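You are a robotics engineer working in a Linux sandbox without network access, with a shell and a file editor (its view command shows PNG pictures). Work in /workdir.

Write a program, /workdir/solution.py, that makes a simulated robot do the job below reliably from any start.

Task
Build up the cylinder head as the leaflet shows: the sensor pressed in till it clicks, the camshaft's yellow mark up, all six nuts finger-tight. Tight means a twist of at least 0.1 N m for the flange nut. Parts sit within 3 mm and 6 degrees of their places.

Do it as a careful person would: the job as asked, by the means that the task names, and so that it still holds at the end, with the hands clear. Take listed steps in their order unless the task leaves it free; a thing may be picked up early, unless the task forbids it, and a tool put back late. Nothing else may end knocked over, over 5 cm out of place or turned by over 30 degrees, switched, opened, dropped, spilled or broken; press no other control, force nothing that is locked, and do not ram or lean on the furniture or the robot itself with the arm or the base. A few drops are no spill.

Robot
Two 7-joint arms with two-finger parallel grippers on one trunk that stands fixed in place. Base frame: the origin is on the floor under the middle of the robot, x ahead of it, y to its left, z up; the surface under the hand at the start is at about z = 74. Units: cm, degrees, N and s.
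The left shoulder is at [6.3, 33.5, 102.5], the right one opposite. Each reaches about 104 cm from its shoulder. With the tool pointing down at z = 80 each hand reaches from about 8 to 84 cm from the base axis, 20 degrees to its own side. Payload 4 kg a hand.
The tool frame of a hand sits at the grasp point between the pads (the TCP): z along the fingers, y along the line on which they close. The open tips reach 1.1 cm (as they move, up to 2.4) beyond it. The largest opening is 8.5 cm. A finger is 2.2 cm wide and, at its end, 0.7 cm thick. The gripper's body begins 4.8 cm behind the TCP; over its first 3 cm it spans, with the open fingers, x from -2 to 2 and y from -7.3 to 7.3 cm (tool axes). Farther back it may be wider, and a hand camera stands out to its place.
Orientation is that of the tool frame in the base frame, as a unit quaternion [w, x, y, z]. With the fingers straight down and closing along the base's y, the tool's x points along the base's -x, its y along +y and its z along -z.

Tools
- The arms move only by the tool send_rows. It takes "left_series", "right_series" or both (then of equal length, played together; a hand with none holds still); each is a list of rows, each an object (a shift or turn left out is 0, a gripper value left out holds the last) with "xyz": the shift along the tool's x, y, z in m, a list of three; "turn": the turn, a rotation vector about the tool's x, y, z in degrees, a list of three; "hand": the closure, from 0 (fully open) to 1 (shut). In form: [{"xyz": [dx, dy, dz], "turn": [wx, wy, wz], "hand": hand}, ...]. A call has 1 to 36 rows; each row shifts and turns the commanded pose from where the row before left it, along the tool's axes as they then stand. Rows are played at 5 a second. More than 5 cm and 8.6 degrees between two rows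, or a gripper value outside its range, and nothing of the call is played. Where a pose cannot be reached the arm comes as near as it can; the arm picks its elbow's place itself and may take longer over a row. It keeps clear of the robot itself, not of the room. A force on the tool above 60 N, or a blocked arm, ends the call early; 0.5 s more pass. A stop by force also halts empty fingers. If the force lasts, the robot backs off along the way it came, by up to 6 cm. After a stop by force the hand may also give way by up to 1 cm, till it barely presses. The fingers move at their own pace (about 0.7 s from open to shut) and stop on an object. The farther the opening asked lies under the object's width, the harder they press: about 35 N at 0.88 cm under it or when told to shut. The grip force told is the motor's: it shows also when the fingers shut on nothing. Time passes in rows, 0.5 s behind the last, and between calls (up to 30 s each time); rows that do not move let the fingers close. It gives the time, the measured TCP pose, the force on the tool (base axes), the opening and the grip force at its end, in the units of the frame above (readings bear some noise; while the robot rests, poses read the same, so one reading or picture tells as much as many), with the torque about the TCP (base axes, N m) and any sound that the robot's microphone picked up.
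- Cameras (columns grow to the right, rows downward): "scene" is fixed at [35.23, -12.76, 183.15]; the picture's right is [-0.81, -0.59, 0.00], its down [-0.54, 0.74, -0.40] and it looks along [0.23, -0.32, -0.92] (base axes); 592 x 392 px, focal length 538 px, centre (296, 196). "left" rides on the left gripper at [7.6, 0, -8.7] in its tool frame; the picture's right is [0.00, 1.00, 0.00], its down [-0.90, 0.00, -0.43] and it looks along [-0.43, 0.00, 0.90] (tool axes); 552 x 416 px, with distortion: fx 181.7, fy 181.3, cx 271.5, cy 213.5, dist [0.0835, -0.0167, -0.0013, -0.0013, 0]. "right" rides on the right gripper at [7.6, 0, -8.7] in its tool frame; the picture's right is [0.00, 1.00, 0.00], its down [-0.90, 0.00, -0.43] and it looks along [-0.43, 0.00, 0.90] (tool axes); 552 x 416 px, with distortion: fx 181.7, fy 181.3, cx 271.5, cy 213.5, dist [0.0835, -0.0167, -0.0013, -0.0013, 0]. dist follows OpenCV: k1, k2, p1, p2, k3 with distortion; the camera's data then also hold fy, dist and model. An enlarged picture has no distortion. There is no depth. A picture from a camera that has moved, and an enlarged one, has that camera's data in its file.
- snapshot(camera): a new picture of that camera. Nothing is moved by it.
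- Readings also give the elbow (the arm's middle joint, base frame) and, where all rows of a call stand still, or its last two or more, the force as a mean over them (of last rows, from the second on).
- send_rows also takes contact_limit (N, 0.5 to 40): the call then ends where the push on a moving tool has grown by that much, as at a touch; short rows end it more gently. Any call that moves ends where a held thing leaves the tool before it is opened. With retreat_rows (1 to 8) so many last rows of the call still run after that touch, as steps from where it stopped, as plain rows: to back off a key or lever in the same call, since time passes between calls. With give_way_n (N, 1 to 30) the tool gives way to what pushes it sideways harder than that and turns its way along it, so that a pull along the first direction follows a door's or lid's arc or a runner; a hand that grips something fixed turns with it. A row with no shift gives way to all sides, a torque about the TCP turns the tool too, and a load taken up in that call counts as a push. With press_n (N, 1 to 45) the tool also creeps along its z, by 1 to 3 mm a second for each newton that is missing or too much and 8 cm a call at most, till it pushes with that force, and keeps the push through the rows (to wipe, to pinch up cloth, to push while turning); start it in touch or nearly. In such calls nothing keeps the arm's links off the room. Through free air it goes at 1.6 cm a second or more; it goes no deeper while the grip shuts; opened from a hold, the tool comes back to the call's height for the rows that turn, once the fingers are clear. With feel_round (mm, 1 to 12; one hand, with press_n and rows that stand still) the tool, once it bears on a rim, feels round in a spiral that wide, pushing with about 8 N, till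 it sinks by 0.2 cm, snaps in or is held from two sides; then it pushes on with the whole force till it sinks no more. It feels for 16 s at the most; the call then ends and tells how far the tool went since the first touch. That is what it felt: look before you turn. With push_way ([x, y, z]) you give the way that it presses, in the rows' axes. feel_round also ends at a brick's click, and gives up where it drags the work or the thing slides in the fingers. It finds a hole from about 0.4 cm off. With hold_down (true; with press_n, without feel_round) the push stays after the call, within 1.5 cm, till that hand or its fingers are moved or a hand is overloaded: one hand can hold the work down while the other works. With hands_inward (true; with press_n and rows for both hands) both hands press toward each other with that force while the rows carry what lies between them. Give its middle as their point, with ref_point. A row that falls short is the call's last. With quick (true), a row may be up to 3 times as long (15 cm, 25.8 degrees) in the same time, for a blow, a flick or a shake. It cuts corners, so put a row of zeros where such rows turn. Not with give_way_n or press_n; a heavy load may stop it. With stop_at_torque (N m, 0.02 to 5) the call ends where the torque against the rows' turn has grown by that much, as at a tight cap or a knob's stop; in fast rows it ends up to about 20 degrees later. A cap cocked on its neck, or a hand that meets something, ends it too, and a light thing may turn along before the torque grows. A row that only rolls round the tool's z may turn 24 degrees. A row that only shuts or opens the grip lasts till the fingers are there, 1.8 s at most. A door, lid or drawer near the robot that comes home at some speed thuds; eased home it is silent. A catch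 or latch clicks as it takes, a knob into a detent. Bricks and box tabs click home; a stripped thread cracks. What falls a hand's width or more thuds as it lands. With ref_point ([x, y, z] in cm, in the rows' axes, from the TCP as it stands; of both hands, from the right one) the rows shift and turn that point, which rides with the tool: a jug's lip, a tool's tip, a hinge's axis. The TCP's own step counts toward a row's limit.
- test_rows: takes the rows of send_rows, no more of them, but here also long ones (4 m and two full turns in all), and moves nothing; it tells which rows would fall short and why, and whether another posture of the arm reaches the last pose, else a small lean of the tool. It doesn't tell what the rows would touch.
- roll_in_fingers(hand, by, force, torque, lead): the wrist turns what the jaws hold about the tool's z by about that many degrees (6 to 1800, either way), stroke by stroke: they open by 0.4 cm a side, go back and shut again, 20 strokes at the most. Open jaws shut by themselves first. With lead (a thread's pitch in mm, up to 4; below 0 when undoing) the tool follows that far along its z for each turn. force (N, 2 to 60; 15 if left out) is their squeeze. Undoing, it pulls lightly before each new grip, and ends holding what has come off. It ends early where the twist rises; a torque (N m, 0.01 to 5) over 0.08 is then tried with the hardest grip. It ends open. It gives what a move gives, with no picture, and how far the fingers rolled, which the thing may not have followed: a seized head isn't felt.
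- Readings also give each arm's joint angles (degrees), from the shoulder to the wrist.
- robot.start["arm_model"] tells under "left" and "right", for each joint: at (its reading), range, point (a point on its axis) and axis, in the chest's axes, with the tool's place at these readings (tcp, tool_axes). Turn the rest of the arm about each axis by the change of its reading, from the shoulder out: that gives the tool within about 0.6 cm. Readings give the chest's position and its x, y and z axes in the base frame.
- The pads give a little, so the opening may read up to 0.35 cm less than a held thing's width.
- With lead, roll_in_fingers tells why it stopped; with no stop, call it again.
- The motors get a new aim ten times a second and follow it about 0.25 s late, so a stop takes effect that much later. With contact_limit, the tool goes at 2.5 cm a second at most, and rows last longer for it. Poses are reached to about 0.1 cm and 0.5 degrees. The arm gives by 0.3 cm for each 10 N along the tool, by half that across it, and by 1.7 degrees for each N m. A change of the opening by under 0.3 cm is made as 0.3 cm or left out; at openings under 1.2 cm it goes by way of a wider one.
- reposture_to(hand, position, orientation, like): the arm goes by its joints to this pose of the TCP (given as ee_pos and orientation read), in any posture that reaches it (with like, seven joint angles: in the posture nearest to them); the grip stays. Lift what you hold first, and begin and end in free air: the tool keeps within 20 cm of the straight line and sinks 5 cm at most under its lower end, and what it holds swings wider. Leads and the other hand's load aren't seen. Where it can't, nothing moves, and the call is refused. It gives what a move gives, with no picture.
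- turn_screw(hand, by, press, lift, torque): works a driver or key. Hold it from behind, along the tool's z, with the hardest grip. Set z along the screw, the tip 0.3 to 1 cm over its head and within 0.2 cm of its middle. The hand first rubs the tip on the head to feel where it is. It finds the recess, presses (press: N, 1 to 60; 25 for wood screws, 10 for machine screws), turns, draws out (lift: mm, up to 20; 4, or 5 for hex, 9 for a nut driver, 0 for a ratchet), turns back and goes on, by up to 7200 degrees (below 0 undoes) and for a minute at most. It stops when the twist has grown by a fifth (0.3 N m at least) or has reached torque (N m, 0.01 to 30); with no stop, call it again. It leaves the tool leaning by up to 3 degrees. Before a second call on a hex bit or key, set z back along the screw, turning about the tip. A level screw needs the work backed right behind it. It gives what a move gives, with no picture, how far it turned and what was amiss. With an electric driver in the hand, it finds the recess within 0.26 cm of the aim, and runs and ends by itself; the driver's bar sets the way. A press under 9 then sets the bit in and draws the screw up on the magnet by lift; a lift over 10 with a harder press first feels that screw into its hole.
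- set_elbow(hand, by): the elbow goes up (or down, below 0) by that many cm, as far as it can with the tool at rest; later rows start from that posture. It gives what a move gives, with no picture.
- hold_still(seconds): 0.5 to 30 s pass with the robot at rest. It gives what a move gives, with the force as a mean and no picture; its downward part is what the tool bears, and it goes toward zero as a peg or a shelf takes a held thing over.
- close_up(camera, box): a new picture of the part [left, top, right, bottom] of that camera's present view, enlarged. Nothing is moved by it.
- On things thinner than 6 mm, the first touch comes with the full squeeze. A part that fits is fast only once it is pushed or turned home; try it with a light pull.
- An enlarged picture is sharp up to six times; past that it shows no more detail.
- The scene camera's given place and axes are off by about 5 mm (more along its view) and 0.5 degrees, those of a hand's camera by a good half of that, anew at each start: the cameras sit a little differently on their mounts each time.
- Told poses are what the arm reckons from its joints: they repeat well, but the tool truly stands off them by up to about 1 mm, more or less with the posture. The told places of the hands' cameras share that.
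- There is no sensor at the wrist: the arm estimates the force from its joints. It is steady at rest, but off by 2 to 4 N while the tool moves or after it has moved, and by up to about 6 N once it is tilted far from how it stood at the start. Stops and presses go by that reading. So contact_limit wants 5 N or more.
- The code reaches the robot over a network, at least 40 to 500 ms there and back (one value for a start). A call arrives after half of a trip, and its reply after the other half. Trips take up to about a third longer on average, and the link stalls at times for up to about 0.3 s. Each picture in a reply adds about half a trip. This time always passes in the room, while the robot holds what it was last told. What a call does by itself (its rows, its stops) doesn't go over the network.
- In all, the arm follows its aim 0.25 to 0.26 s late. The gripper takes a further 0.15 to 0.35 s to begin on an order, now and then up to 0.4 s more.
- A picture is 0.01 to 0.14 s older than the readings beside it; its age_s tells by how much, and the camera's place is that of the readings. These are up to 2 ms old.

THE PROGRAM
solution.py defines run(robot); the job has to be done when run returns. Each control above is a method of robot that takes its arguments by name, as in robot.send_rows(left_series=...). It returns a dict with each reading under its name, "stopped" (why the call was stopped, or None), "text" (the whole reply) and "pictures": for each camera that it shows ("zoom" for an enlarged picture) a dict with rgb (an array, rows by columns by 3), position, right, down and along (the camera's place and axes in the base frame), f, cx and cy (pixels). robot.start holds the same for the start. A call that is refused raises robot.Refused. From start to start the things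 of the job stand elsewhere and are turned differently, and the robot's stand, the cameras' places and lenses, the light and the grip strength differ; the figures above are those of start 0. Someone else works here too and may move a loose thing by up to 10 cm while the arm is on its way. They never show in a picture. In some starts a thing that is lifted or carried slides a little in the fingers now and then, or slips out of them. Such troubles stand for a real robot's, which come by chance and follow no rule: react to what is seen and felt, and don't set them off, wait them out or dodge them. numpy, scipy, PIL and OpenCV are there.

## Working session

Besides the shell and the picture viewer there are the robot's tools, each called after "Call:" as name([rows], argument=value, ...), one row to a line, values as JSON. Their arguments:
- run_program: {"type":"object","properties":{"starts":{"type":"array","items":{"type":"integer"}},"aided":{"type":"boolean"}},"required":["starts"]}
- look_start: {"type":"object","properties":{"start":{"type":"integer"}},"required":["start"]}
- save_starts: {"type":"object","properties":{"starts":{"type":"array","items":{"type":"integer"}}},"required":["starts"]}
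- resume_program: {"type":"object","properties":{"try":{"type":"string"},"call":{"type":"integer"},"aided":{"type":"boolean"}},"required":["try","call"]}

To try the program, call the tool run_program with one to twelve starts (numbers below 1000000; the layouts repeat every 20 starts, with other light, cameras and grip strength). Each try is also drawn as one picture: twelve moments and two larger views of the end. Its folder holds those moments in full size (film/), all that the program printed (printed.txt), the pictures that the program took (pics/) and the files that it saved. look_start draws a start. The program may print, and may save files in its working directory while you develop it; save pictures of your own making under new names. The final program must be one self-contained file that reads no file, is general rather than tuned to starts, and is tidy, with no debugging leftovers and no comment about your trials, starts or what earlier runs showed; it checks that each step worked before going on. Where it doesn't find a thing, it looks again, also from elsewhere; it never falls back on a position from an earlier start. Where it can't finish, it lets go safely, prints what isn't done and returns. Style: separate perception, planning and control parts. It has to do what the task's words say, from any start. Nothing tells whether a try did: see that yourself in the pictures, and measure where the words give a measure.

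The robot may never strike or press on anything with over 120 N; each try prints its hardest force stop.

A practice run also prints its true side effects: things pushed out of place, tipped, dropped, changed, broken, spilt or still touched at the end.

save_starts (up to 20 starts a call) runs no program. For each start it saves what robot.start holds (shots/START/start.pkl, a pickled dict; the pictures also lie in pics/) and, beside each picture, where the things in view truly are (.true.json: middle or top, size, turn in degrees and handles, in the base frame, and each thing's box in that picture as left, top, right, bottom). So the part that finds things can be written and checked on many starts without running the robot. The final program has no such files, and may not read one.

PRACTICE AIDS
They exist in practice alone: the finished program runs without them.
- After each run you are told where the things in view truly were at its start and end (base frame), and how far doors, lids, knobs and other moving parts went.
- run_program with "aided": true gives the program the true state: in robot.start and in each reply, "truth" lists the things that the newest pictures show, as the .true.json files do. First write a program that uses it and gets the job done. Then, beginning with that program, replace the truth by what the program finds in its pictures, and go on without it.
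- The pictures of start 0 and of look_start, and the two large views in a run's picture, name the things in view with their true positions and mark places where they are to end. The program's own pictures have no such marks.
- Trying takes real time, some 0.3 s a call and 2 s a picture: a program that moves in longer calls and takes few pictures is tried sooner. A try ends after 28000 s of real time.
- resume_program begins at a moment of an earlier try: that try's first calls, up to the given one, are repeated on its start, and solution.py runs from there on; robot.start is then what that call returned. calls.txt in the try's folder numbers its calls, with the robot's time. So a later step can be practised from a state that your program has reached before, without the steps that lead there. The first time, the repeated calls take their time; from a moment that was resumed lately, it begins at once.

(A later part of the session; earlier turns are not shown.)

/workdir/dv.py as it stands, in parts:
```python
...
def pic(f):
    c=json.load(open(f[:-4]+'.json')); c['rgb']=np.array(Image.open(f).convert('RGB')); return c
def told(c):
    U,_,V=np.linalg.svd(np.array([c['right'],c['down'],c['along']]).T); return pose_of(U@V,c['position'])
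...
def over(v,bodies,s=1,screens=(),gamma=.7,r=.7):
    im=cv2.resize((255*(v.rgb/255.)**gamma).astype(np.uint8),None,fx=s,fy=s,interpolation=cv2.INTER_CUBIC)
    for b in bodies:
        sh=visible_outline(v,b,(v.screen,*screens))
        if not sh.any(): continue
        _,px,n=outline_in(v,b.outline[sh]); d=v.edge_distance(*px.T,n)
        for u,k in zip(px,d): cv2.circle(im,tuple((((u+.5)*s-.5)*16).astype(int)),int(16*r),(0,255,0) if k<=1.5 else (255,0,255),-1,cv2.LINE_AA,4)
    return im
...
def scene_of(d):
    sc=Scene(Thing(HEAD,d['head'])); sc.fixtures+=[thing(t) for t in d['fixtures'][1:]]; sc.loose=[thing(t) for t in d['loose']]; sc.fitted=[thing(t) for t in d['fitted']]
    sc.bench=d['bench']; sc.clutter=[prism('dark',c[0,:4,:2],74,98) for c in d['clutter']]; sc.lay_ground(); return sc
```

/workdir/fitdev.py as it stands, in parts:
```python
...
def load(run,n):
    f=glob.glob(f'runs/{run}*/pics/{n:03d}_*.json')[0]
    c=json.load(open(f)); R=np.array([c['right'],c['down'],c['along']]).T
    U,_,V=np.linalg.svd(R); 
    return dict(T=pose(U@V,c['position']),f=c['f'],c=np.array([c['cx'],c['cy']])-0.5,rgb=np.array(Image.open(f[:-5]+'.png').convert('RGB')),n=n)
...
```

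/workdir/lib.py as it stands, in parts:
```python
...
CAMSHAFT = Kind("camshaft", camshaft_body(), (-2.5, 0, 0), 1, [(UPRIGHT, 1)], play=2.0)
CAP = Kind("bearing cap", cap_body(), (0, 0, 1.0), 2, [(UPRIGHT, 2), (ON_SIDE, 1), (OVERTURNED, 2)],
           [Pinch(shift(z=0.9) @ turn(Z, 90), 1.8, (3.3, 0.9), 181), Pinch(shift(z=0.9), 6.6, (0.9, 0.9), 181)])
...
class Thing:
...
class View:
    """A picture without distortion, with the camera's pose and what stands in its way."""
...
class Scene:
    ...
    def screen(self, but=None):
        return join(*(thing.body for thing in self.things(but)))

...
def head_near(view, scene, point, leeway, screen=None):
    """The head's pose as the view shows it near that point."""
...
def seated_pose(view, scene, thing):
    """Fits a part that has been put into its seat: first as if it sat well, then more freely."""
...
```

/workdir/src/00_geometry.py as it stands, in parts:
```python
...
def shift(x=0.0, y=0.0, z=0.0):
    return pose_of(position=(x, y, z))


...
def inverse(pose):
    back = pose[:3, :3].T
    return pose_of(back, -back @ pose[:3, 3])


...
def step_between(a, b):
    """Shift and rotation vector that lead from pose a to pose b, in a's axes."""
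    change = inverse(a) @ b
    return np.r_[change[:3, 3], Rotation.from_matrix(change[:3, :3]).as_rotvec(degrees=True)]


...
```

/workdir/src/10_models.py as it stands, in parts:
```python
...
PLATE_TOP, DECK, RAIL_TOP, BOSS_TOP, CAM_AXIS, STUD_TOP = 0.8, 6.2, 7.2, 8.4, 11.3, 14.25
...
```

```bash
cd /workdir; export OMP_NUM_THREADS=1 OPENBLAS_NUM_THREADS=1; ls runs/021_start58/pics | tail -5;  cat src/20_pictures.py
```

```text
341_zoom.json
341_zoom.png
342_zoom.json
342_zoom.png


# ======================================================================================
# Perception: pictures, colours and edges
# ======================================================================================

# For each material some typical looks: their share, then the mean and the spread of
# log(red / green), log(green / blue) and log(brightness), each less that of the bare bench.
LOOKS = {
    "bench": [(0.80, 0.01, 0.01, -0.03, 0.04, 0.03, 0.13),
              (0.15, -0.08, -0.03, 0.16, 0.04, 0.03, 0.14),
              (0.05, -0.04, -0.03, -0.44, 0.06, 0.04, 0.22)],
    "wood": [(0.43, -0.31, 0.18, 0.59, 0.04, 0.04, 0.14),
             (0.38, -0.23, 0.25, 0.19, 0.04, 0.05, 0.25),
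             (0.18, -0.10, 0.29, -0.46, 0.06, 0.11, 0.26)],
    "plate": [(0.72, -0.71, -0.34, -0.18, 0.08, 0.04, 0.32),
              (0.28, -0.49, -0.22, -0.18, 0.12, 0.06, 0.60)],
    "alloy": [(0.74, -0.49, -0.14, 0.66, 0.04, 0.03, 0.27),
              (0.17, -0.41, -0.11, -0.12, 0.08, 0.05, 0.32),
              (0.08, -0.21, -0.01, -0.53, 0.09, 0.09, 0.48)],
    "steel": [(0.54, -0.46, -0.15, 0.58, 0.06, 0.04, 0.32),
              (0.31, -0.15, -0.06, -0.24, 0.08, 0.04, 0.19),
              (0.15, 0.06, 0.02, -0.64, 0.07, 0.04, 0.21)],
    "dark": [(0.43, -0.50, -0.21, -0.11, 0.05, 0.04, 0.38),
             (0.41, -0.39, -0.15, -0.83, 0.09, 0.04, 0.37),
             (0.16, -0.15, -0.08, -1.15, 0.11, 0.07, 0.39)],
    "brass": [(0.44, -0.29, 0.76, 0.03, 0.06, 0.46, 0.29),
              (0.32, -0.15, 0.63, -0.60, 0.09, 0.30, 0.40),
              (0.24, -0.41, 0.26, 0.61, 0.06, 0.16, 0.27)],
    "blue": [(0.53, -0.97, -0.75, -0.19, 0.08, 0.04, 0.20),
             (0.47, -0.73, -0.63, -0.10, 0.12, 0.07, 0.37)],
    "paper": [(0.84, -0.49, -0.11, 0.82, 0.03, 0.03, 0.19),
              (0.16, -0.40, -0.12, -0.10, 0.26, 0.13, 0.30)],
}
BENCH, WOOD, PLATE, ALLOY, STEEL, DARK, BRASS, BLUE, PAPER, UNKNOWN = range(len(MATERIALS) + 1)
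ANY_LOOK = -1.4             # the log density of a colour about which nothing is known
EDGE_BINS = 8
BEVEL = 0.02                # how far off its place an edge may appear


class View:
    """A picture without distortion, with the camera's pose and what stands in its way."""

    def __init__(self, picture, pose, screen=None):
        self.rgb, self.pose, self.screen = picture["rgb"], pose, screen
        self.focal = picture["f"]
        self.centre = np.array([picture["cx"], picture["cy"]]) - 0.5
        self.size = np.array(self.rgb.shape[1::-1])

    @property
    def eye(self):
        return self.pose[:3, 3]

    def project(self, points):
        local = carry(inverse(self.pose), points)
        return local[..., :2] / np.maximum(local[..., 2:], 0.5) * self.focal + self.centre

    def rays(self, pixels):
        flat = (np.asarray(pixels, float) - self.centre) / self.focal
        return np.concatenate([flat, np.ones_like(flat[..., :1])], -1) @ self.pose[:3, :3].T

    def at_height(self, pixels, height):
        rays = self.rays(pixels)
        return self.eye + rays * (height - self.eye[2]) / np.minimum(rays[..., 2:], -0.05)

    def scale(self, point):
        """Pixels for each cm at that point."""
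        return self.focal / max(carry(inverse(self.pose), point)[2], 0.5)

    def scale_at_height(self, height):
        return self.scale(self.at_height(self.size / 2, height))

    def holds(self, pixels, border=4):
        return np.all((pixels > border) & (pixels < self.size - 1 - border), -1)

    def paint(self, canvas, body, origin=(0, 0), zoom=1.0, value=None):
        """Draws the body's prisms, the far ones first, each with its material's number."""
        pixels = np.clip((self.project(body.corners) - origin + 0.5) * zoom - 0.5, -5000, 5000)
        pixels = np.int32(pixels * 16)
        for index in np.argsort(-np.linalg.norm(body.corners.mean(1) - self.eye, axis=1)):
            cv2.fillConvexPoly(canvas, cv2.convexHull(pixels[index]),
                               int(body.materials[index] if value is None else value), cv2.LINE_8, 4)
        return canvas

    def mask(self, body, grow=0):
        mask = self.paint(np.zeros(self.size[::-1], np.uint8), body, value=1)
        return cv2.dilate(mask, disc(grow)) > 0

    @cached_property
    def blocked(self):
        return self.mask(self.screen, 6) if self.screen else np.zeros(self.size[::-1], bool)

    @cached_property
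    def looks(self):
        """The log density of each pixel's colour under each material, and last under none."""
        logs = np.log(cv2.GaussianBlur(np.float32(self.rgb), (0, 0), 0.7) + 6)
        red, green, blue = cv2.split(logs)
        channels = np.array([red - green, green - blue, (red + green + blue) / 3])
        hue, warmth, light = some = channels[:, ::4, ::4]
        reddish = (hue > 0.35) & (hue > warmth + 0.18)
        bench = np.median(some[:, reddish], 1) if reddish.mean() > 0.03 else (0.55, 0.22, np.median(light) - 0.4)
        channels -= np.float32(bench)[:, None, None]
        layers = []
        for material in MATERIALS:
            density = np.full(red.shape, 0.03 * np.exp(ANY_LOOK), np.float32)
            for share, *look in LOOKS[material]:
                misfit = sum(((value - mean) / spread) ** 2 for value, mean, spread
                             in zip(channels, look[:3], look[3:]))
                density += np.exp(-np.minimum(misfit, 40) / 2) * float(share / 15.75 / np.prod(look[3:]))
            layers.append(np.log(density))
        return np.array([*layers, np.full(red.shape, ANY_LOOK, np.float32)])

    @cached_property
    def smooth(self):
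        return cv2.GaussianBlur(np.sqrt(np.float32(self.rgb)), (0, 0), 0.8)

    @cached_property
    def slopes(self):
        """The gradient of the colour that changes most, and the weakest that counts as an edge."""
        dx, dy = (cv2.Sobel(self.smooth, cv2.CV_32F, *order, scale=1 / 8) for order in ((1, 0), (0, 1)))
        strongest = np.argmax(dx ** 2 + dy ** 2, 2)[..., None]
        dx, dy = (np.take_along_axis(d, strongest, 2)[..., 0] for d in (dx, dy))
        return dx, dy, max(0.07, 3.2 * np.percentile(np.hypot(dx, dy), 30))

    @cached_property
    def edge_distances(self):
        """For each direction of an edge, how far the nearest such edge is from each pixel."""
        dx, dy, least = self.slopes
        edges = cv2.Canny(np.int16(dx * 1000), np.int16(dy * 1000), 800 * least, 1300 * least,
                          L2gradient=True) > 0
        rows, columns = np.nonzero(edges)
        bins = np.arctan2(dy[edges], dx[edges]) / np.pi * EDGE_BINS
        elsewhere = np.ones((EDGE_BINS, *edges.shape), np.uint8)
        elsewhere[:, rows, columns] = np.abs(wrapped(bins - np.arange(EDGE_BINS)[:, None], EDGE_BINS)) > 1.15
        return np.array([cv2.distanceTransform(layer, cv2.DIST_L2, 3) for layer in elsewhere])

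    def edge_distance(self, columns, rows, normals):
        bins = np.int32(np.round(np.arctan2(normals[:, 1], normals[:, 0]) / np.pi * EDGE_BINS)) % EDGE_BINS
        width, height = np.int32(self.size)
        columns, rows = np.int32(columns + 0.5).clip(0, width - 1), np.int32(rows + 0.5).clip(0, height - 1)
        return self.edge_distances.take((bins * height + rows) * width + columns)

    def nearest_edges(self, pixels, normals, reach):
        """How far along each normal the best edge lies, and how much it can be trusted."""
        steps = np.arange(-reach - 2, reach + 3)
        across = pixels[:, None] + steps[:, None] * normals[:, None]
        tangents = normals[:, None, ::-1] * [1, -1]
        profile = sum(cv2.remap(self.smooth, np.float32(across + side * tangents), None, cv2.INTER_LINEAR)
                      for side in (-1.2, 0, 1.2)) / 3
        slope = np.linalg.norm(profile[:, 2:] - profile[:, :-2], axis=2) / 2
        before, middle, after = slope[:, :-2], slope[:, 1:-1], slope[:, 2:]
        peaks = (middle >= before) & (middle > after) & (middle > self.slopes[2])
        merit = peaks * np.sqrt(middle) * np.exp(-(steps[2:-2] / reach) ** 2)
        best = np.arange(len(pixels)), merit.argmax(1)
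        bend = np.minimum(before[best] - 2 * middle[best] + after[best], -1e-6)
        return (steps[2:-2][best[1]] + (before[best] - after[best]) / bend / 2,
                peaks[best] * np.minimum(middle[best] / 0.4, 1))


@dataclass
class Fit:
    pose: np.ndarray
    support: float = 0.0    # the share of the visible outline that lies on edges
    samples: int = 0


def outline_in(view, outline):
    """Where the outline's samples are, in space and in the picture, and their normals there."""
    points, tangents = outline[:, :3], outline[:, 3:6]
    points = points + outline[:, 6:7] * unit(np.cross(tangents, points - view.eye))
    pixels = view.project(points)
    return points, pixels, unit(view.project(points + 0.01 * tangents) - pixels)[:, ::-1] * [1, -1]


def visible_outline(view, body, screens):
    """Which samples of the placed body's outline the view shows."""
    points, pixels, _ = outline_in(view, body.outline)
    back = unit(view.eye - points)
    shown = view.holds(pixels) & (np.abs(np.sum(back * body.outline[:, 3:6], 1)) < 0.97)
    for other, shrink in ((body, 0.02), *((screen, 0.0) for screen in screens if screen)):
        if not shown.any():
            break
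        corners = view.project(other.corners)
        other = other.only(np.all((corners.max(1) > pixels[shown].min(0))
                                  & (corners.min(1) < pixels[shown].max(0)), 1))
        if len(other.planes):
            enter, leave = other.crossings(points[shown], back[shown], shrink)
            shown[shown] = ~np.any(leave > np.maximum(enter, 0.05 + body.outline[shown, 7:]), 1)
    return shown


def fit_edges(view, body, pose, frame, spread, screen=None, coarse=True):
    """Moves the body so that its outline falls on the picture's edges.

    It is free to shift along and to turn about the frame's axes by about the six spreads. As its
    edges are bevelled, it may also look a little smaller or larger than it is.
    """
    centre = body.outline[:, :3].mean(0)
    spread = np.r_[spread, BEVEL / np.linalg.norm(body.outline[:, :3].std(0))]
    step, chance = np.zeros(7), np.random.default_rng(0)

    def posed():
        return frame @ nudge((step * spread)[:6]) @ inverse(frame) @ pose

    def linearised(shown):
        outline, middle = body.at(posed()).outline[shown], carry(posed(), centre)
        outline[:, :3] += step[6] * spread[6] * (outline[:, :3] - middle)
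        outline[:, 6] *= 1 + step[6] * spread[6]
        points, pixels, normals = outline_in(view, outline)
        axes = frame[:3, :3].T
        motions = [*axes, *(np.radians(np.cross(axis, points - frame[:3, 3])) for axis in axes), points - middle]
        flow = np.stack([view.project(points + 0.01 * motion) - pixels for motion in motions], -1)
        return pixels, normals, flow * 100 * spread

    for stage in ("coarse", "coarse", 3, 2, 2)[0 if coarse else 2:]:
        if stage != 2:
            shown = visible_outline(view, body.at(posed()), (view.screen, screen))
            if shown.sum() < 15:
                return Fit(pose)
            scale = view.scale(carry(posed(), body.outline[shown, :3].mean(0)))
        pixels, normals, flow = linearised(shown)
        if stage == "coarse":
            some = chance.permutation(len(pixels))[:250]
            step[:6] += best_guess(view, pixels[some], normals[some], flow[some, :, :6], step[:6], chance)
            continue
        offsets, trust = view.nearest_edges(pixels, normals, stage + int(scale / 50))
        rates, change = np.einsum("ni,nik->nk", normals, flow), np.zeros(7)
        for _ in range(6):
            weights = trust / (1 + ((rates @ change - offsets) / (0.3 * stage + scale / 200)) ** 2) ** 2
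            change = np.linalg.solve(rates.T @ (rates * weights[:, None]) + np.eye(7),
                                     rates.T @ (weights * offsets) - step)
        step += change
    pixels, normals, _ = linearised(shown)
    near = view.edge_distance(*pixels.T, normals) <= max(1.0, 0.035 * scale)
    return Fit(posed(), near.mean(), len(near))


def best_guess(view, pixels, normals, flow, step, chance):
    """The change, among random ones that narrow round by round, that best meets the edges."""
    mean, root = np.zeros(6), np.eye(6)
    for _ in range(7):
        guesses = mean + chance.standard_normal((300, 6)) @ root.T
        guesses[0] = mean
        slack = max(1.0, 0.4 * np.sqrt(np.mean((flow @ root) ** 2) * 6))
        distance = view.edge_distance(
            *(np.float32(pixels[:, axis] + guesses @ flow[:, axis].T) for axis in (0, 1)), normals)
        merit = np.mean(1 / (1 + (distance / slack) ** 2), 1) - 0.002 * np.sum((step + guesses) ** 2, 1)
        best = guesses[np.argsort(-merit)[:24]]
        mean, root = best.mean(0), np.linalg.cholesky(0.8 * np.cov(best.T) + 0.15 * root @ root.T)
    return best[0]


def gains_over(view, background):
    """How much better each material explains each pixel than the background that is expected.

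    The last layer tells how far the background fails to explain it. Where nothing is
    expected, all layers are zero.
    """
    expected = np.full(background.shape, -np.inf, np.float32)
    for material in (BENCH, WOOD, PLATE):
        near = cv2.dilate(np.uint8(background == material), disc(2)) > 0
        np.maximum(expected, view.looks[material], out=expected, where=near)
    gains = np.clip(view.looks - np.maximum(expected, ANY_LOOK), -1.8, 3)
    gains[UNKNOWN] = np.clip(ANY_LOOK - expected, 0, 3)
    gains[STEEL] = np.maximum(gains[STEEL], -0.3)                   # it mirrors the background
    gains[WOOD] = np.maximum(gains[WOOD], gains[UNKNOWN] - 3)       # other things may lie on it
    return gains * (background != UNKNOWN)


def match_colours(view, gains, body, poses, reach, detail=30):
    """Slides the body, in each of the poses, over the picture by up to reach cm.

    It gives the best place of each as (score, pose), the best first. The score counts the
    colour gain inside the body, less what is unexplained just round it, in cm2.
    """
    middle = carry(poses[0], body.points).mean(0)
    scale, centre = view.scale(middle), view.project(middle)
    half = max(np.abs(view.project(carry(pose, body.points)) - centre).max() for pose in poses)
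    zoom = min(1.0, detail / 2 / half)
    inner, slide = int(half * zoom) + 4, int(np.ceil(reach * scale * zoom))
    origin = centre + 0.5 - (inner + 0.5) / zoom
    layers = [*np.unique(body.materials), UNKNOWN]
    corner, finer = centre - (inner + slide + 0.25) / zoom, 2 * (2 * (inner + slide) + 1)
    window = np.array([cv2.resize(
        cv2.warpAffine(gains[layer], np.c_[np.eye(2) / zoom / 2, corner], (finer, finer),
                       flags=cv2.INTER_LINEAR | cv2.WARP_INVERSE_MAP),
        None, fx=0.5, fy=0.5, interpolation=cv2.INTER_AREA) for layer in layers])
    templates = []
    for pose in poses:
        labels = view.paint(np.full((2 * inner + 1,) * 2, UNKNOWN, np.uint8), body.at(pose), origin, zoom)
        template = np.float32(labels == np.array(layers)[:, None, None])
        template[-1] = -0.5 * (cv2.erode(template[-1], disc(1)) - cv2.erode(template[-1], disc(3)))
        templates.append(template)
    shape = (fft.next_fast_len(finer // 2, True),) * 2
    spectra = fft.rfft2(window, shape) * fft.rfft2(templates, shape).conj()
    found = []
    for pose, scores in zip(poses, fft.irfft2(spectra.sum(1), shape)[:, :2 * slide + 1, :2 * slide + 1]):
        _, score, _, place = cv2.minMaxLoc(scores)
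        offset = view.at_height(centre + (np.array(place) - slide) / zoom, middle[2]) - middle
        found.append((score / (scale * zoom) ** 2, moved(pose, offset)))
    return sorted(found, key=lambda match: -match[0])


def blobs(mask, least):
    """The pixels (column, row) of each patch of the mask with at least that many, largest first."""
    count, labels, stats, _ = cv2.connectedComponentsWithStats(np.uint8(mask))
    order = sorted(range(1, count), key=lambda index: -stats[index, cv2.CC_STAT_AREA])
    return [np.argwhere(labels == index)[:, ::-1] for index in order
            if stats[index, cv2.CC_STAT_AREA] >= least]


def true_mount(picture, mount):
    """The camera's pose on the tool, from a picture of the open fingers; None if they are not made out."""
    marks, view, fit = gripper_marks(), View(picture, mount), Fit(np.eye(4))
    for ahead in (0, -0.6, 0.6, -1.2, 1.2):
        pose = shift(*ahead * mount[:3, 2])
        for size in (1.0, 0.5, 0.3):
            trial = fit_edges(view, marks, pose, mount, size * np.array([0.3, 0.3, 0.3, 0.5, 0.5, 0.5]))
            pose, fit = trial.pose, max(fit, trial, key=lambda fit: fit.support)
    return inverse(fit.pose) @ mount if fit.support > 0.7 else None
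```

```bash
cd /workdir; export OMP_NUM_THREADS=1 OPENBLAS_NUM_THREADS=1; cat > b2.py <<'E'
from dv import *
np.set_printoptions(suppress=True,linewidth=200,precision=2)
c=pic('runs/021_start58/pics/341_zoom.png')
sc=scene_of(pickle.load(open('runs/020_start58/scene.pkl','rb'))); H=sc.head.pose
sc.loose=[]; sc.fitted=[Thing(CAMSHAFT,H@shift(z=CAM_AXIS)),Thing(CAP,H@shift(0,0,CAM_AXIS)),Thing(CAP,H@shift(10.5,0,CAM_AXIS))]
v=View(c,told(c))
for lee in (1.0,.3,.1):
    f=head_near(v,sc,sc.fitted[2].middle,lee); print(f.support); v.pose=H@inverse(f.pose)@v.pose
t=sc.fitted[2]; r=seated_pose(v,sc,t); print(r.support,step_between(t.pose,r.pose))
Image.fromarray(np.hstack([over(v,[t.body],1.5,[sc.screen(but=t)]),over(v,[r.body],1.5,[sc.screen(but=t)])])).save('v/b1.png')
E
python3 b2.py; grep -n "def cap_body" -A22 src/10_models.py
```

```text
0.5758754863813229
0.508
0.5
0.6830985915492958 [-0.06  0.07 -0.11 -0.19  0.26 -0.13]
293:def cap_body():
294-    pieces = [box("alloy", both(0.885), span, (low, 1.8)).plain()
295-              for span, low in (((-3.265, -1.1), 0), (both(1.1), 1.1), ((1.1, 3.265), 0))]
296-    edges = [loop(rectangle(both(0.885), both(3.265)), 1.8)]
297-    for side in (-1, 1):
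298-        foot = lifted(rectangle(both(0.885), (1.225 * side, 3.265 * side)), 0, 2)
299-        edges += [path(*foot, foot[0]), *(line(corner, corner + 1.8 * Z) for corner in foot[2:]),
300-                  ring(1.225, 0.885 * side, 0, arc=(0, 180), sunk=0.3),
301-                  *(ring(0.45, z, centre=(0, STUD_Y * side)) for z in (0, 1.8))]
302-    return join(*pieces).with_edges(*edges)
303-
304-
305-def nut_body():
306-    flats, top = polygon(6, 0.74), polygon(6, 0.705)
307-    return join(cylinder("brass", 0.845, 0, 0.19), prism("brass", top, 0.19, 1.1).plain()).with_edges(
308-        loop(flats, 0.19), *map(line, lifted(flats, 0.19, 2), lifted(flats, 1.05, 2)), loop(top, 1.1),
309-        ring(0.43, 0), ring(0.46, 1.1))
310-
311-
312-# --- The gripper, in the tool frame.
313-
314-FULL_OPENING = 8.52
315-PAD_LENGTH, PAD_HALF_WIDTH = 3.75, 1.1
```

View /workdir/v/b1.png

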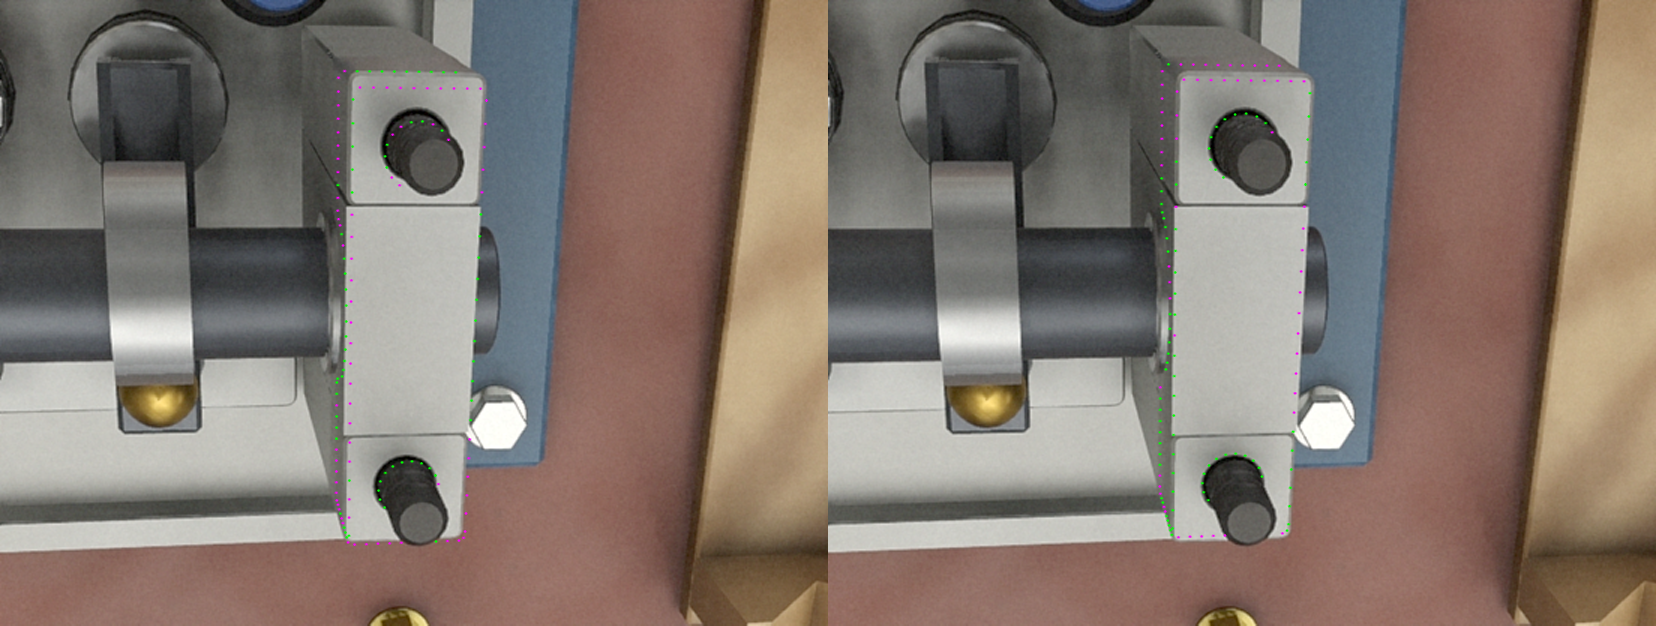

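```bash
cd /workdir; cat > seg.sh <<'E'
#!/bin/bash
# seg.sh run from to [cols]
awk -v a=$2 -v b=$3 '{n=substr($0,2,4)+0; if(n>=a&&n<=b)print}' runs/$1/log.txt | cut -c1-${4:-200} | head -${5:-60}
E
chmod +x seg.sh; ./seg.sh 020_start50 39 135 | grep -v -E "head s|swept"; echo; ./seg.sh 020_start40 126 160 | grep -v -E "head s|swept|seated"
```

```text
[  39   47.0] SURVEY [51.22, -41.96, 74.0] -134.98 {'head': 1, 'leaflet': 1, 'tray': 1, 'rest': 1, 'block': 1, 'camshaft': 1, 'cap': 3, 'follower': 4, 'nut': 6, 'adjuster': 4, 'sensor': 1} clutter [] 
[  41   62.2]   looked adjuster[9.75, 10.02, 1.6] up[0.0, 0.0, 1.0] s0.53 => ['adjuster[9.82, 9.92, 1.6] up[0.0, 0.0, 1.0] s0.84']
[  41   62.2] TAKE r adjuster[9.82, 9.92, 1.6] up[0.0, 0.0, 1.0] s0.84 cost 1.71 w 1.2 lean 8 8 hold [0.2, -0.0, 4.38] -> [-3.5, -2.2, 5.61]
[  43   66.0]   lying [0.01, 0.04, -0.0, 0.01, -0.0, -0.04] s 0.86 148
[  47   73.2]    . send_rows r 3  [9.67, 10.34, 8.3] F [-2.1, 1.7, 2.6] w 0.0 stopped in row 3 (right hand): the held thing left the tool; 
[  47   73.2] TROUBLE take the lash adjuster did not come up
[  50   77.8]   backed off [9.7, 10.33, 12.31] load False
[  54   81.2]   searched 1 lacks False ['cap[8.57, 16.51, 1.0] up[-0.0, -0.0, 1.0] s0.84', 'adjuster[7.59, 9.13, 0.6] up[-1.0, -0.0, -0.0] s0.59']
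[  56   88.3]   looked adjuster[-9.06, -13.73, 1.6] up[0.0, -0.0, 1.0] s0.32 => ['adjuster[-8.91, -13.63, 1.6] up[-0.0, 0.0, 1.0] s0.84']
[  56   88.3] TAKE r adjuster[-8.91, -13.63, 1.6] up[-0.0, 0.0, 1.0] s0.84 cost 1.71 w 1.2 lean 8 8 hold [0.2, 0.0, 4.38] -> [-3.5, -2.2, 5.61]
[  58   92.2]   lying [-0.02, -0.01, -0.0, 0.01, 0.0, 0.02] s 0.88 145
[  62   99.5]   held w 1.22 F [-1.5, 2.2, 1.3] M [-0.15, -0.13, 0.06]
[  64  102.2]   inhand  s 0.79 [-0.0, 0.0, -0.0, -0.26, 0.02, 0.02] true-fit [0.09, 0.01, -0.12] tilt 0
[  66  106.8]   lower True [0.07, 0.04, 0.06]
[  68  109.6]   PUT adjuster seat [-3.5, -2.2, 5.0]
[  70  112.4]   seated s 0.72 [0.01, -0.01, 0.03, -0.16, -0.26, 0.0]
[  72  117.0]   looked adjuster[-44.33, -6.79, 1.6] up[-0.0, -0.0, 1.0] s0.77 => ['adjuster[-44.33, -6.79, 1.6] up[-0.0, -0.0, 1.0] s0.77']
[  72  117.0] TAKE r adjuster[-44.33, -6.79, 1.6] up[-0.0, -0.0, 1.0] s0.77 cost 2.09 w 1.2 lean 15 15 hold [-0.39, -0.0, 4.31] -> [-7.0, -2.2, 5.79]
[  74  121.5]   lying [-0.0, -0.02, 0.0, 0.01, 0.0, -0.02] s 0.77 135
[  78  128.7]   held w 1.15 F [-3.2, 0.2, 2.0] M [-0.11, -0.25, -0.09]
[  80  132.5]   inhand  s 0.84 [0.04, -0.01, 0.01, 0.13, 0.12, 0.06] true-fit [-0.02, 0.08, 0.09] tilt 0
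[  82  137.0]   lower True [0.05, 0.07, 0.05]
[  84  139.8]   PUT adjuster seat [-7.0, -2.2, 5.0]
[  86  143.0]   seated s 0.78 [-0.0, 0.01, 0.1, 0.29, -0.13, 0.03]
[  88  148.3]   looked adjuster[-34.87, 8.48, 1.6] up[0.0, 0.0, 1.0] s0.76 => ['adjuster[-34.87, 8.48, 1.6] up[0.0, 0.0, 1.0] s0.77']
[  88  148.3] TAKE r adjuster[-34.87, 8.48, 1.6] up[0.0, 0.0, 1.0] s0.77 cost 2.13 w 1.2 lean 8 8 hold [-0.2, -0.0, 4.38] -> [3.5, -2.2, 5.61]
[  90  152.3]   lying [0.08, 0.01, 0.0, 0.01, 0.0, -0.21] s 0.86 147
[  94  159.7]   held w 1.22 F [-1.5, 0.6, 2.3] M [-0.11, -0.22, 0.05]
[  96  163.7]   inhand  s 0.83 [0.0, 0.02, -0.0, -0.8, 0.01, -0.15] true-fit [0.03, 0.09, -0.06] tilt 1
[  98  168.3]    . send_rows r 9 {'contact_limit': 6.0} [4.03, -2.12, 10.18] F [-1.9, -1.3, 0.9] w 1.22 stopped in row 9 (right hand): the force on the tool changed 
[  98  168.3]   lower True [0.05, 0.04, 0.18]
[ 100  171.1]   PUT adjuster seat [3.5, -2.2, 5.0]
[ 102  175.3]   seated s 0.74 [-0.0, 0.01, 0.06, 0.12, -0.05, 0.03]
[ 104  190.0]   looked adjuster[7.65, 9.09, 0.6] up[-1.0, -0.0, -0.0] s0.59 => ['adjuster[7.77, 8.89, 0.6] up[-1.0, -0.0, -0.0] s0.75']
[ 104  190.0] SHOVE r adjuster[7.77, 8.89, 0.6] up[-1.0, -0.0, -0.0] s0.75 from [4.3, 9.2, 3.04] lean 30 [5.22, 1.4, 0.0]
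[ 109  217.0]   shoved adjuster[12.61, 10.15, 0.6] up[-1.0, -0.0, -0.0] s0.75
[ 111  232.2]   looked adjuster[12.61, 10.15, 0.6] up[-1.0, -0.0, -0.0] s0.09 => []
[ 113  244.9]   looked adjuster[9.85, 8.71, 0.6] up[-1.0, 0.0, -0.0] s0.77 => ['adjuster[9.85, 8.71, 0.6] up[-1.0, 0.0, -0.0] s0.77']
[ 113  244.9] SHOVE r adjuster[9.85, 8.71, 0.6] up[-1.0, 0.0, -0.0] s0.77 from [6.24, 8.98, 2.95] lean 30 [2.8, 0.75, 0.0]
[ 118  272.0]   shoved adjuster[12.25, 9.46, 0.6] up[-1.0, 0.0, -0.0] s0.77
[ 120  287.3]   looked adjuster[12.25, 9.46, 0.6] up[-1.0, 0.0, -0.0] s0.28 => ['adjuster[10.91, 8.73, 0.6] up[-1.0, -0.0, -0.0] s0.73']
[ 120  287.3] TAKE r adjuster[10.91, 8.73, 0.6] up[-1.0, -0.0, -0.0] s0.73 cost 11.74 w 1.2 lean 0 0 hold [-0.5, 0.0, 2.11] -> [-2.44, 18.44, 0.6]
[ 122  294.7]   lying [-0.03, 0.02, -0.0, 0.37, -0.0, -0.0] s 0.79 118
[ 126  303.2]   held w 1.15 F [-0.3, 0.0, 0.4] M [-0.04, 0.15, -0.13]
[ 128  308.7]   inhand SLID s 0.78 [0.02, -0.0, -0.11, -0.04, -6.1, 0.17] true-fit [0.11, 0.02, -0.0] tilt 84
[ 130  315.7]   inhand  s 0.83 [0.01, -0.0, 0.0, -0.01, 0.0, 0.1] true-fit [0.1, -0.01, -0.03] tilt 90
[ 132  320.1]   lower True [-0.04, 0.07, -0.03]
[ 134  323.4]   PUT adjuster stop [35.64, 14.44, 0.6]

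[ 126  261.8]    . send_rows r 6 {'contact_limit': 6.0} [3.97, -0.0, 10.3] F [-1.8, -0.9, 0.5] w 5.88 stopped in row 6 (right hand): the force on the tool changed 
[ 126  261.8]   lower True [-0.01, -0.0, 0.0]
[ 128  264.9]   PUT follower seat [3.5, 0.0, 8.2]
[ 132  275.7]   looked follower[-20.12, 20.44, 0.65] up[0.0, -0.0, 1.0] s0.76 => ['follower[-20.09, 20.43, 0.65] up[-0.0, -0.0, 1.0] s0.80']
[ 132  275.7] TAKE r follower[-20.09, 20.43, 0.65] up[-0.0, -0.0, 1.0] s0.80 cost 2.97 w 5.9 lean 30 30 hold [0.7, 0.0, 2.5] -> [-3.5, 0.0, 8.2]
[ 134  280.0]   lying None s 0.0 221
[ 134  280.0] TROUBLE take the roller follower is not where it was
[ 137  285.2]   backed off [-20.42, 19.92, 9.47] load False
[ 141  290.4]   searched 1 lacks False ['follower[-26.46, 16.86, 0.65] up[-0.0, 0.0, 1.0] s0.78']
[ 147  304.3]   looked follower[-44.63, 3.43, 0.65] up[0.0, -0.0, 1.0] s0.80 => ['follower[-44.63, 3.43, 0.65] up[0.0, 0.0, 1.0] s0.81']
[ 147  304.3] TAKE r follower[-44.63, 3.43, 0.65] up[0.0, 0.0, 1.0] s0.81 cost 5.24 w 1.4 lean 30 30 hold [-1.7, -0.0, 4.46] -> [7.0, -0.0, 8.2]
[ 149  310.0]   lying [-0.05, 0.04, 0.0, 0.0, 0.0, 0.0] s 0.82 210
[ 153  318.3]    . send_rows r 3  [-40.86, 3.12, 6.96] F [0.3, -0.8, -2.1] w 0.0 stopped in row 3 (right hand): the held thing left the tool; 
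[ 153  318.3] TROUBLE take the roller follower did not come up
[ 156  323.1]   backed off [-40.87, 3.13, 10.9] load False
[ 159  329.8]   searched 1 lacks False ['follower[-44.64, 3.46, 0.65] up[0.0, -0.0, 1.0] s0.79']
```

```bash
cd /workdir; ./seg.sh 020_start46 405 512 230 | grep -v -E "head s|swept" | head -70
```

```text
[ 405 1036.2]    . send_rows r 6 {'contact_limit': 6.0} [10.52, -2.44, 16.77] F [0.6, -1.2, 1.7] w 1.28 stopped in row 5 (right hand): the force on the tool changed 
[ 405 1036.2]   lower True [-0.05, -0.05, 0.06]
[ 407 1039.1]   PUT nut seat [10.5, -2.4, 13.8]
[ 409 1042.0]   seated s 0.8 [0.01, 0.0, 0.04, 1.78, 0.69, 2.9]
[ 413 1110.7]    . roll_in_f r 0 {'hand': 'right', 'by': 900, 'lead': 1.25, 'torque': 0.2} [10.54, -2.54, 16.31] F [1.1, -0.6, 0.1] w 1.98  {'fingers rolled': 900.0, 'strokes': 6}
[ 414 1181.7]    . roll_in_f r 0 {'hand': 'right', 'by': 900, 'lead': 1.25, 'torque': 0.2} [10.53, -2.54, 15.96] F [0.0, 1.4, -0.3] w 1.98  {'fingers rolled': 900.0, 'strokes': 6}
[ 415 1221.4]    . roll_in_f r 0 {'hand': 'right', 'by': 900, 'lead': 1.25, 'torque': 0.2} [10.47, -2.47, 15.85] F [1.9, 0.5, -0.4] w 1.98 the twist at the wrist rose to the torque asked for {'fingers rolled': 322.0, 'strokes': 4}
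[ 418 1226.1]   seated s 0.81 [0.01, -0.01, -0.06, 1.34, 0.75, -0.86]
[ 420 1230.3]   looked nut[32.01, 4.65, 0.5] up[-0.0, 0.0, 1.0] s0.83 => ['nut[32.01, 4.65, 0.5] up[-0.0, 0.0, 1.0] s0.83']
[ 420 1230.3] TAKE r nut[32.01, 4.65, 0.5] up[-0.0, 0.0, 1.0] s0.83 cost 1.14 w 1.3 lean 7 8 hold [-0.08, -0.0, 2.94] -> [0.0, -2.4, 13.8]
[ 422 1234.5]   lying [-0.01, -0.0, 0.0, -0.0, 0.0, -0.93] s 0.93 159
[ 426 1241.6]   held w 1.28 F [-0.3, -1.2, -1.2] M [0.35, -0.05, -0.18]
[ 428 1244.9]   inhand  s 0.91 [-0.03, 0.0, -0.0, -0.22, -0.0, -0.07] true-fit [-0.03, -0.03, 0.01] tilt 0
[ 430 1248.9]   lower True [-0.03, -0.06, 0.07]
[ 432 1251.7]   PUT nut seat [0.0, -2.4, 13.8]
[ 434 1255.5]   seated s 0.81 [-0.0, -0.01, 0.06, -0.11, -0.63, -0.25]
[ 439 1331.9]    . roll_in_f l 0 {'hand': 'left', 'by': 900, 'lead': 1.25, 'torque': 0.2} [0.1, -2.6, 16.32] F [0.6, -0.4, -0.5] w 1.98  {'fingers rolled': 890.0, 'strokes': 6}
[ 440 1402.9]    . roll_in_f l 0 {'hand': 'left', 'by': 900, 'lead': 1.25, 'torque': 0.2} [0.12, -2.58, 16.08] F [1.9, 0.5, -0.1] w 1.98  {'fingers rolled': 900.0, 'strokes': 6}
[ 441 1451.0]    . roll_in_f l 0 {'hand': 'left', 'by': 900, 'lead': 1.25, 'torque': 0.2} [0.13, -2.57, 15.96] F [1.0, -1.3, -0.1] w 1.98 the twist at the wrist rose to the torque asked for {'fingers rolled': 361.0, 'strokes': 5}
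[ 444 1455.2]   seated s 0.91 [0.17, -0.15, 0.04, -0.0, 0.1, -3.39]
[ 446 1458.5]   seated s 0.91 [0.07, -0.17, 0.3, 0.8, -1.81, -1.2]
[ 450 1477.8]    . roll_in_f l 0 {'hand': 'left', 'by': 900, 'lead': 1.25, 'torque': 0.2} [0.2, -2.51, 16.19] F [0.1, -0.4, -0.3] w 1.98 the twist at the wrist rose to the torque asked for {'fingers rolled': 2.0, 'strokes': 2}
[ 453 1482.0]   seated s 0.91 [0.2, -0.14, 0.12, 0.1, -0.72, -4.93]
[ 455 1485.2]   seated s 0.91 [0.07, -0.16, 0.27, 0.76, -1.78, -3.34]
[ 459 1504.2]    . roll_in_f l 0 {'hand': 'left', 'by': 900, 'lead': 1.25, 'torque': 0.2} [0.23, -2.49, 16.3] F [0.2, -0.6, -0.8] w 1.98 the twist at the wrist rose to the torque asked for {'fingers rolled': 2.0, 'strokes': 2}
[ 462 1508.4]   seated s 0.95 [0.19, -0.18, 0.01, -0.18, 1.09, -0.53]
[ 464 1511.6]   seated s 0.92 [0.07, -0.16, 0.28, 1.08, -2.19, 1.64]
[ 464 1511.6] TROUBLE secure the flange nut does not go home
[ 467 1516.1]   backed off [-5.36, -6.66, 24.03] load False
[ 470 1518.4]   searched 1 lacks False []
[ 472 1522.7]   seated s 0.9 [0.04, -0.16, 0.25, 0.1, -1.67, -1.53]
[ 476 1542.8]    . roll_in_f l 0 {'hand': 'left', 'by': 900, 'lead': 1.25, 'torque': 0.2} [0.17, -2.55, 16.26] F [0.6, -1.3, 1.1] w 1.98 the twist at the wrist rose to the torque asked for {'fingers rolled': 2.0, 'strokes': 2}
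[ 479 1546.9]   seated s 0.93 [0.19, -0.18, -0.02, -0.58, 0.5, -0.41]
[ 481 1550.1]   seated s 0.89 [0.07, -0.16, 0.27, 0.71, -1.93, 1.17]
[ 485 1569.2]    . roll_in_f l 0 {'hand': 'left', 'by': 900, 'lead': 1.25, 'torque': 0.2} [0.18, -2.55, 16.2] F [0.8, 0.1, 1.3] w 2.11 the twist at the wrist rose to the torque asked for {'fingers rolled': 2.0, 'strokes': 2}
[ 488 1573.6]   seated s 0.9 [0.19, -0.13, 0.12, -0.38, -0.16, -2.36]
[ 490 1576.9]   seated s 0.9 [0.06, -0.15, 0.26, 0.43, -1.59, -1.23]
[ 494 1596.9]    . roll_in_f l 0 {'hand': 'left', 'by': 900, 'lead': 1.25, 'torque': 0.2} [0.18, -2.58, 16.17] F [1.4, -1.3, 1.1] w 1.98 the twist at the wrist rose to the torque asked for {'fingers rolled': 2.0, 'strokes': 2}
[ 497 1601.4]   seated s 0.9 [0.18, -0.22, -0.06, -0.33, 0.33, 0.23]
[ 499 1604.7]   seated s 0.93 [0.07, -0.16, 0.29, 0.75, -1.41, -0.07]
[ 499 1604.7] TROUBLE secure the flange nut does not go home
[ 502 1609.1]   backed off [-5.37, -6.58, 24.0] load False
```

```bash
cd /workdir; ./seg.sh 020_start46 428 530 160 | grep -E "head s|seated|TAKE|PUT" | head -50;  grep -E "head s" runs/020_start46/log.txt | awk '{print $1,$2,$5,$6,$7,$8,$9,$10,$11,$12,$13}' | sed -n 1,200p | awk 'NR%4==0' | cut -c1-100
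```

```text
[ 428 1244.9]   head s 0.78 206 [0.04, -0.0, -0.01, 0.0, 0.0, 0.06]
[ 432 1251.7]   PUT nut seat [0.0, -2.4, 13.8]
[ 434 1255.5]   head s 0.81 359 [0.05, -0.01, 0.0, 0.0, 0.0, -0.06]
[ 434 1255.5]   seated s 0.81 [-0.0, -0.01, 0.06, -0.11, -0.63, -0.25]
[ 444 1455.2]   head s 0.0 0 [0.0, 0.0, 0.0, 0.0, 0.0, 0.0]
[ 444 1455.2]   seated s 0.91 [0.17, -0.15, 0.04, -0.0, 0.1, -3.39]
[ 446 1458.5]   head s 0.0 0 [0.0, 0.0, 0.0, 0.0, 0.0, 0.0]
[ 446 1458.5]   seated s 0.91 [0.07, -0.17, 0.3, 0.8, -1.81, -1.2]
[ 453 1482.0]   head s 0.0 0 [0.0, 0.0, 0.0, 0.0, 0.0, 0.0]
[ 453 1482.0]   seated s 0.91 [0.2, -0.14, 0.12, 0.1, -0.72, -4.93]
[ 455 1485.2]   head s 0.0 0 [0.0, 0.0, 0.0, 0.0, 0.0, 0.0]
[ 455 1485.2]   seated s 0.91 [0.07, -0.16, 0.27, 0.76, -1.78, -3.34]
[ 462 1508.4]   head s 0.0 0 [0.0, 0.0, 0.0, 0.0, 0.0, 0.0]
[ 462 1508.4]   seated s 0.95 [0.19, -0.18, 0.01, -0.18, 1.09, -0.53]
[ 464 1511.6]   head s 0.0 0 [0.0, 0.0, 0.0, 0.0, 0.0, 0.0]
[ 464 1511.6]   seated s 0.92 [0.07, -0.16, 0.28, 1.08, -2.19, 1.64]
[ 472 1522.7]   head s 0.0 0 [0.0, 0.0, 0.0, 0.0, 0.0, 0.0]
[ 472 1522.7]   seated s 0.9 [0.04, -0.16, 0.25, 0.1, -1.67, -1.53]
[ 479 1546.9]   head s 0.0 0 [0.0, 0.0, 0.0, 0.0, 0.0, 0.0]
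[ 479 1546.9]   seated s 0.93 [0.19, -0.18, -0.02, -0.58, 0.5, -0.41]
[ 481 1550.1]   head s 0.0 0 [0.0, 0.0, 0.0, 0.0, 0.0, 0.0]
[ 481 1550.1]   seated s 0.89 [0.07, -0.16, 0.27, 0.71, -1.93, 1.17]
[ 488 1573.6]   head s 0.0 0 [0.0, 0.0, 0.0, 0.0, 0.0, 0.0]
[ 488 1573.6]   seated s 0.9 [0.19, -0.13, 0.12, -0.38, -0.16, -2.36]
[ 490 1576.9]   head s 0.0 0 [0.0, 0.0, 0.0, 0.0, 0.0, 0.0]
[ 490 1576.9]   seated s 0.9 [0.06, -0.15, 0.26, 0.43, -1.59, -1.23]
[ 497 1601.4]   head s 0.0 0 [0.0, 0.0, 0.0, 0.0, 0.0, 0.0]
[ 497 1601.4]   seated s 0.9 [0.18, -0.22, -0.06, -0.33, 0.33, 0.23]
[ 499 1604.7]   head s 0.0 0 [0.0, 0.0, 0.0, 0.0, 0.0, 0.0]
[ 499 1604.7]   seated s 0.93 [0.07, -0.16, 0.29, 0.75, -1.41, -0.07]
[ 506 1614.5]   head s 0.0 0 [0.0, 0.0, 0.0, 0.0, 0.0, 0.0]
[ 506 1614.5]   seated s 0.89 [0.03, -0.17, 0.24, 0.32, -1.6, 0.11]
[ 513 1639.2]   head s 0.0 0 [0.0, 0.0, 0.0, 0.0, 0.0, 0.0]
[ 513 1639.2]   seated s 0.94 [0.18, -0.18, -0.03, -0.55, -0.38, -1.09]
[ 515 1642.4]   head s 0.0 0 [0.0, 0.0, 0.0, 0.0, 0.0, 0.0]
[ 515 1642.4]   seated s 0.91 [0.07, -0.16, 0.26, 0.47, -1.16, -1.01]
[ 522 1665.9]   head s 0.0 0 [0.0, 0.0, 0.0, 0.0, 0.0, 0.0]
[ 522 1665.9]   seated s 0.9 [0.17, -0.12, 0.11, -0.29, -0.12, -0.66]
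[ 524 1669.5] TAKE l nut[13.68, -15.41, 0.5] up[-0.0, -0.0, 1.0] s0.94 cost 1.1 w 1.3 lean 0 0 hold [-0.0, -0.0, 2.9] -> [-0.0, 2.4, 13.8]
[ 65 s 0.78 324 [-0.02, -0.06, 0.0, -0.0, -0.0, 0.08]
[ 98 s 0.0 0 [0.0, 0.0, 0.0, 0.0, 0.0, 0.0]
[ 123 s 0.0 0 [0.0, 0.0, 0.0, 0.0, 0.0, 0.0]
[ 143 s 0.0 0 [0.0, 0.0, 0.0, 0.0, 0.0, 0.0]
[ 175 s 0.0 0 [0.0, 0.0, 0.0, 0.0, 0.0, 0.0]
[ 219 s 0.0 0 [0.0, 0.0, 0.0, 0.0, 0.0, 0.0]
[ 239 s 0.0 0 [0.0, 0.0, 0.0, 0.0, 0.0, 0.0]
[ 267 s 0.0 0 [0.0, 0.0, 0.0, 0.0, 0.0, 0.0]
[ 286 s 0.76 759 [-0.01, -0.02, 0.01, 0.0, -0.0, 0.04]
[ 308 s 0.83 1336 [-0.07, -0.03, -0.0, 0.0, 0.0, 0.03]
[ 338 s 0.79 370 [0.02, -0.04, 0.01, -0.0, 0.0, -0.03]
[ 363 s 0.0 0 [0.0, 0.0, 0.0, 0.0, 0.0, 0.0]
[ 383 s 0.0 0 [0.0, 0.0, 0.0, 0.0, 0.0, 0.0]
[ 418 s 0.79 627 [0.08, -0.07, -0.0, 0.0, -0.0, -0.02]
[ 446 s 0.0 0 [0.0, 0.0, 0.0, 0.0, 0.0, 0.0]
[ 464 s 0.0 0 [0.0, 0.0, 0.0, 0.0, 0.0, 0.0]
[ 488 s 0.0 0 [0.0, 0.0, 0.0, 0.0, 0.0, 0.0]
[ 506 s 0.0 0 [0.0, 0.0, 0.0, 0.0, 0.0, 0.0]
[ 532 s 0.0 0 [0.0, 0.0, 0.0, 0.0, 0.0, 0.0]
[ 552 s 0.0 0 [0.0, 0.0, 0.0, 0.0, 0.0, 0.0]
[ 579 s 0.77 226 [0.01, 0.0, -0.0, 0.0, -0.0, -0.06]
[ 610 s 0.75 379 [-0.01, 0.01, 0.01, -0.0, 0.0, 0.14]
```

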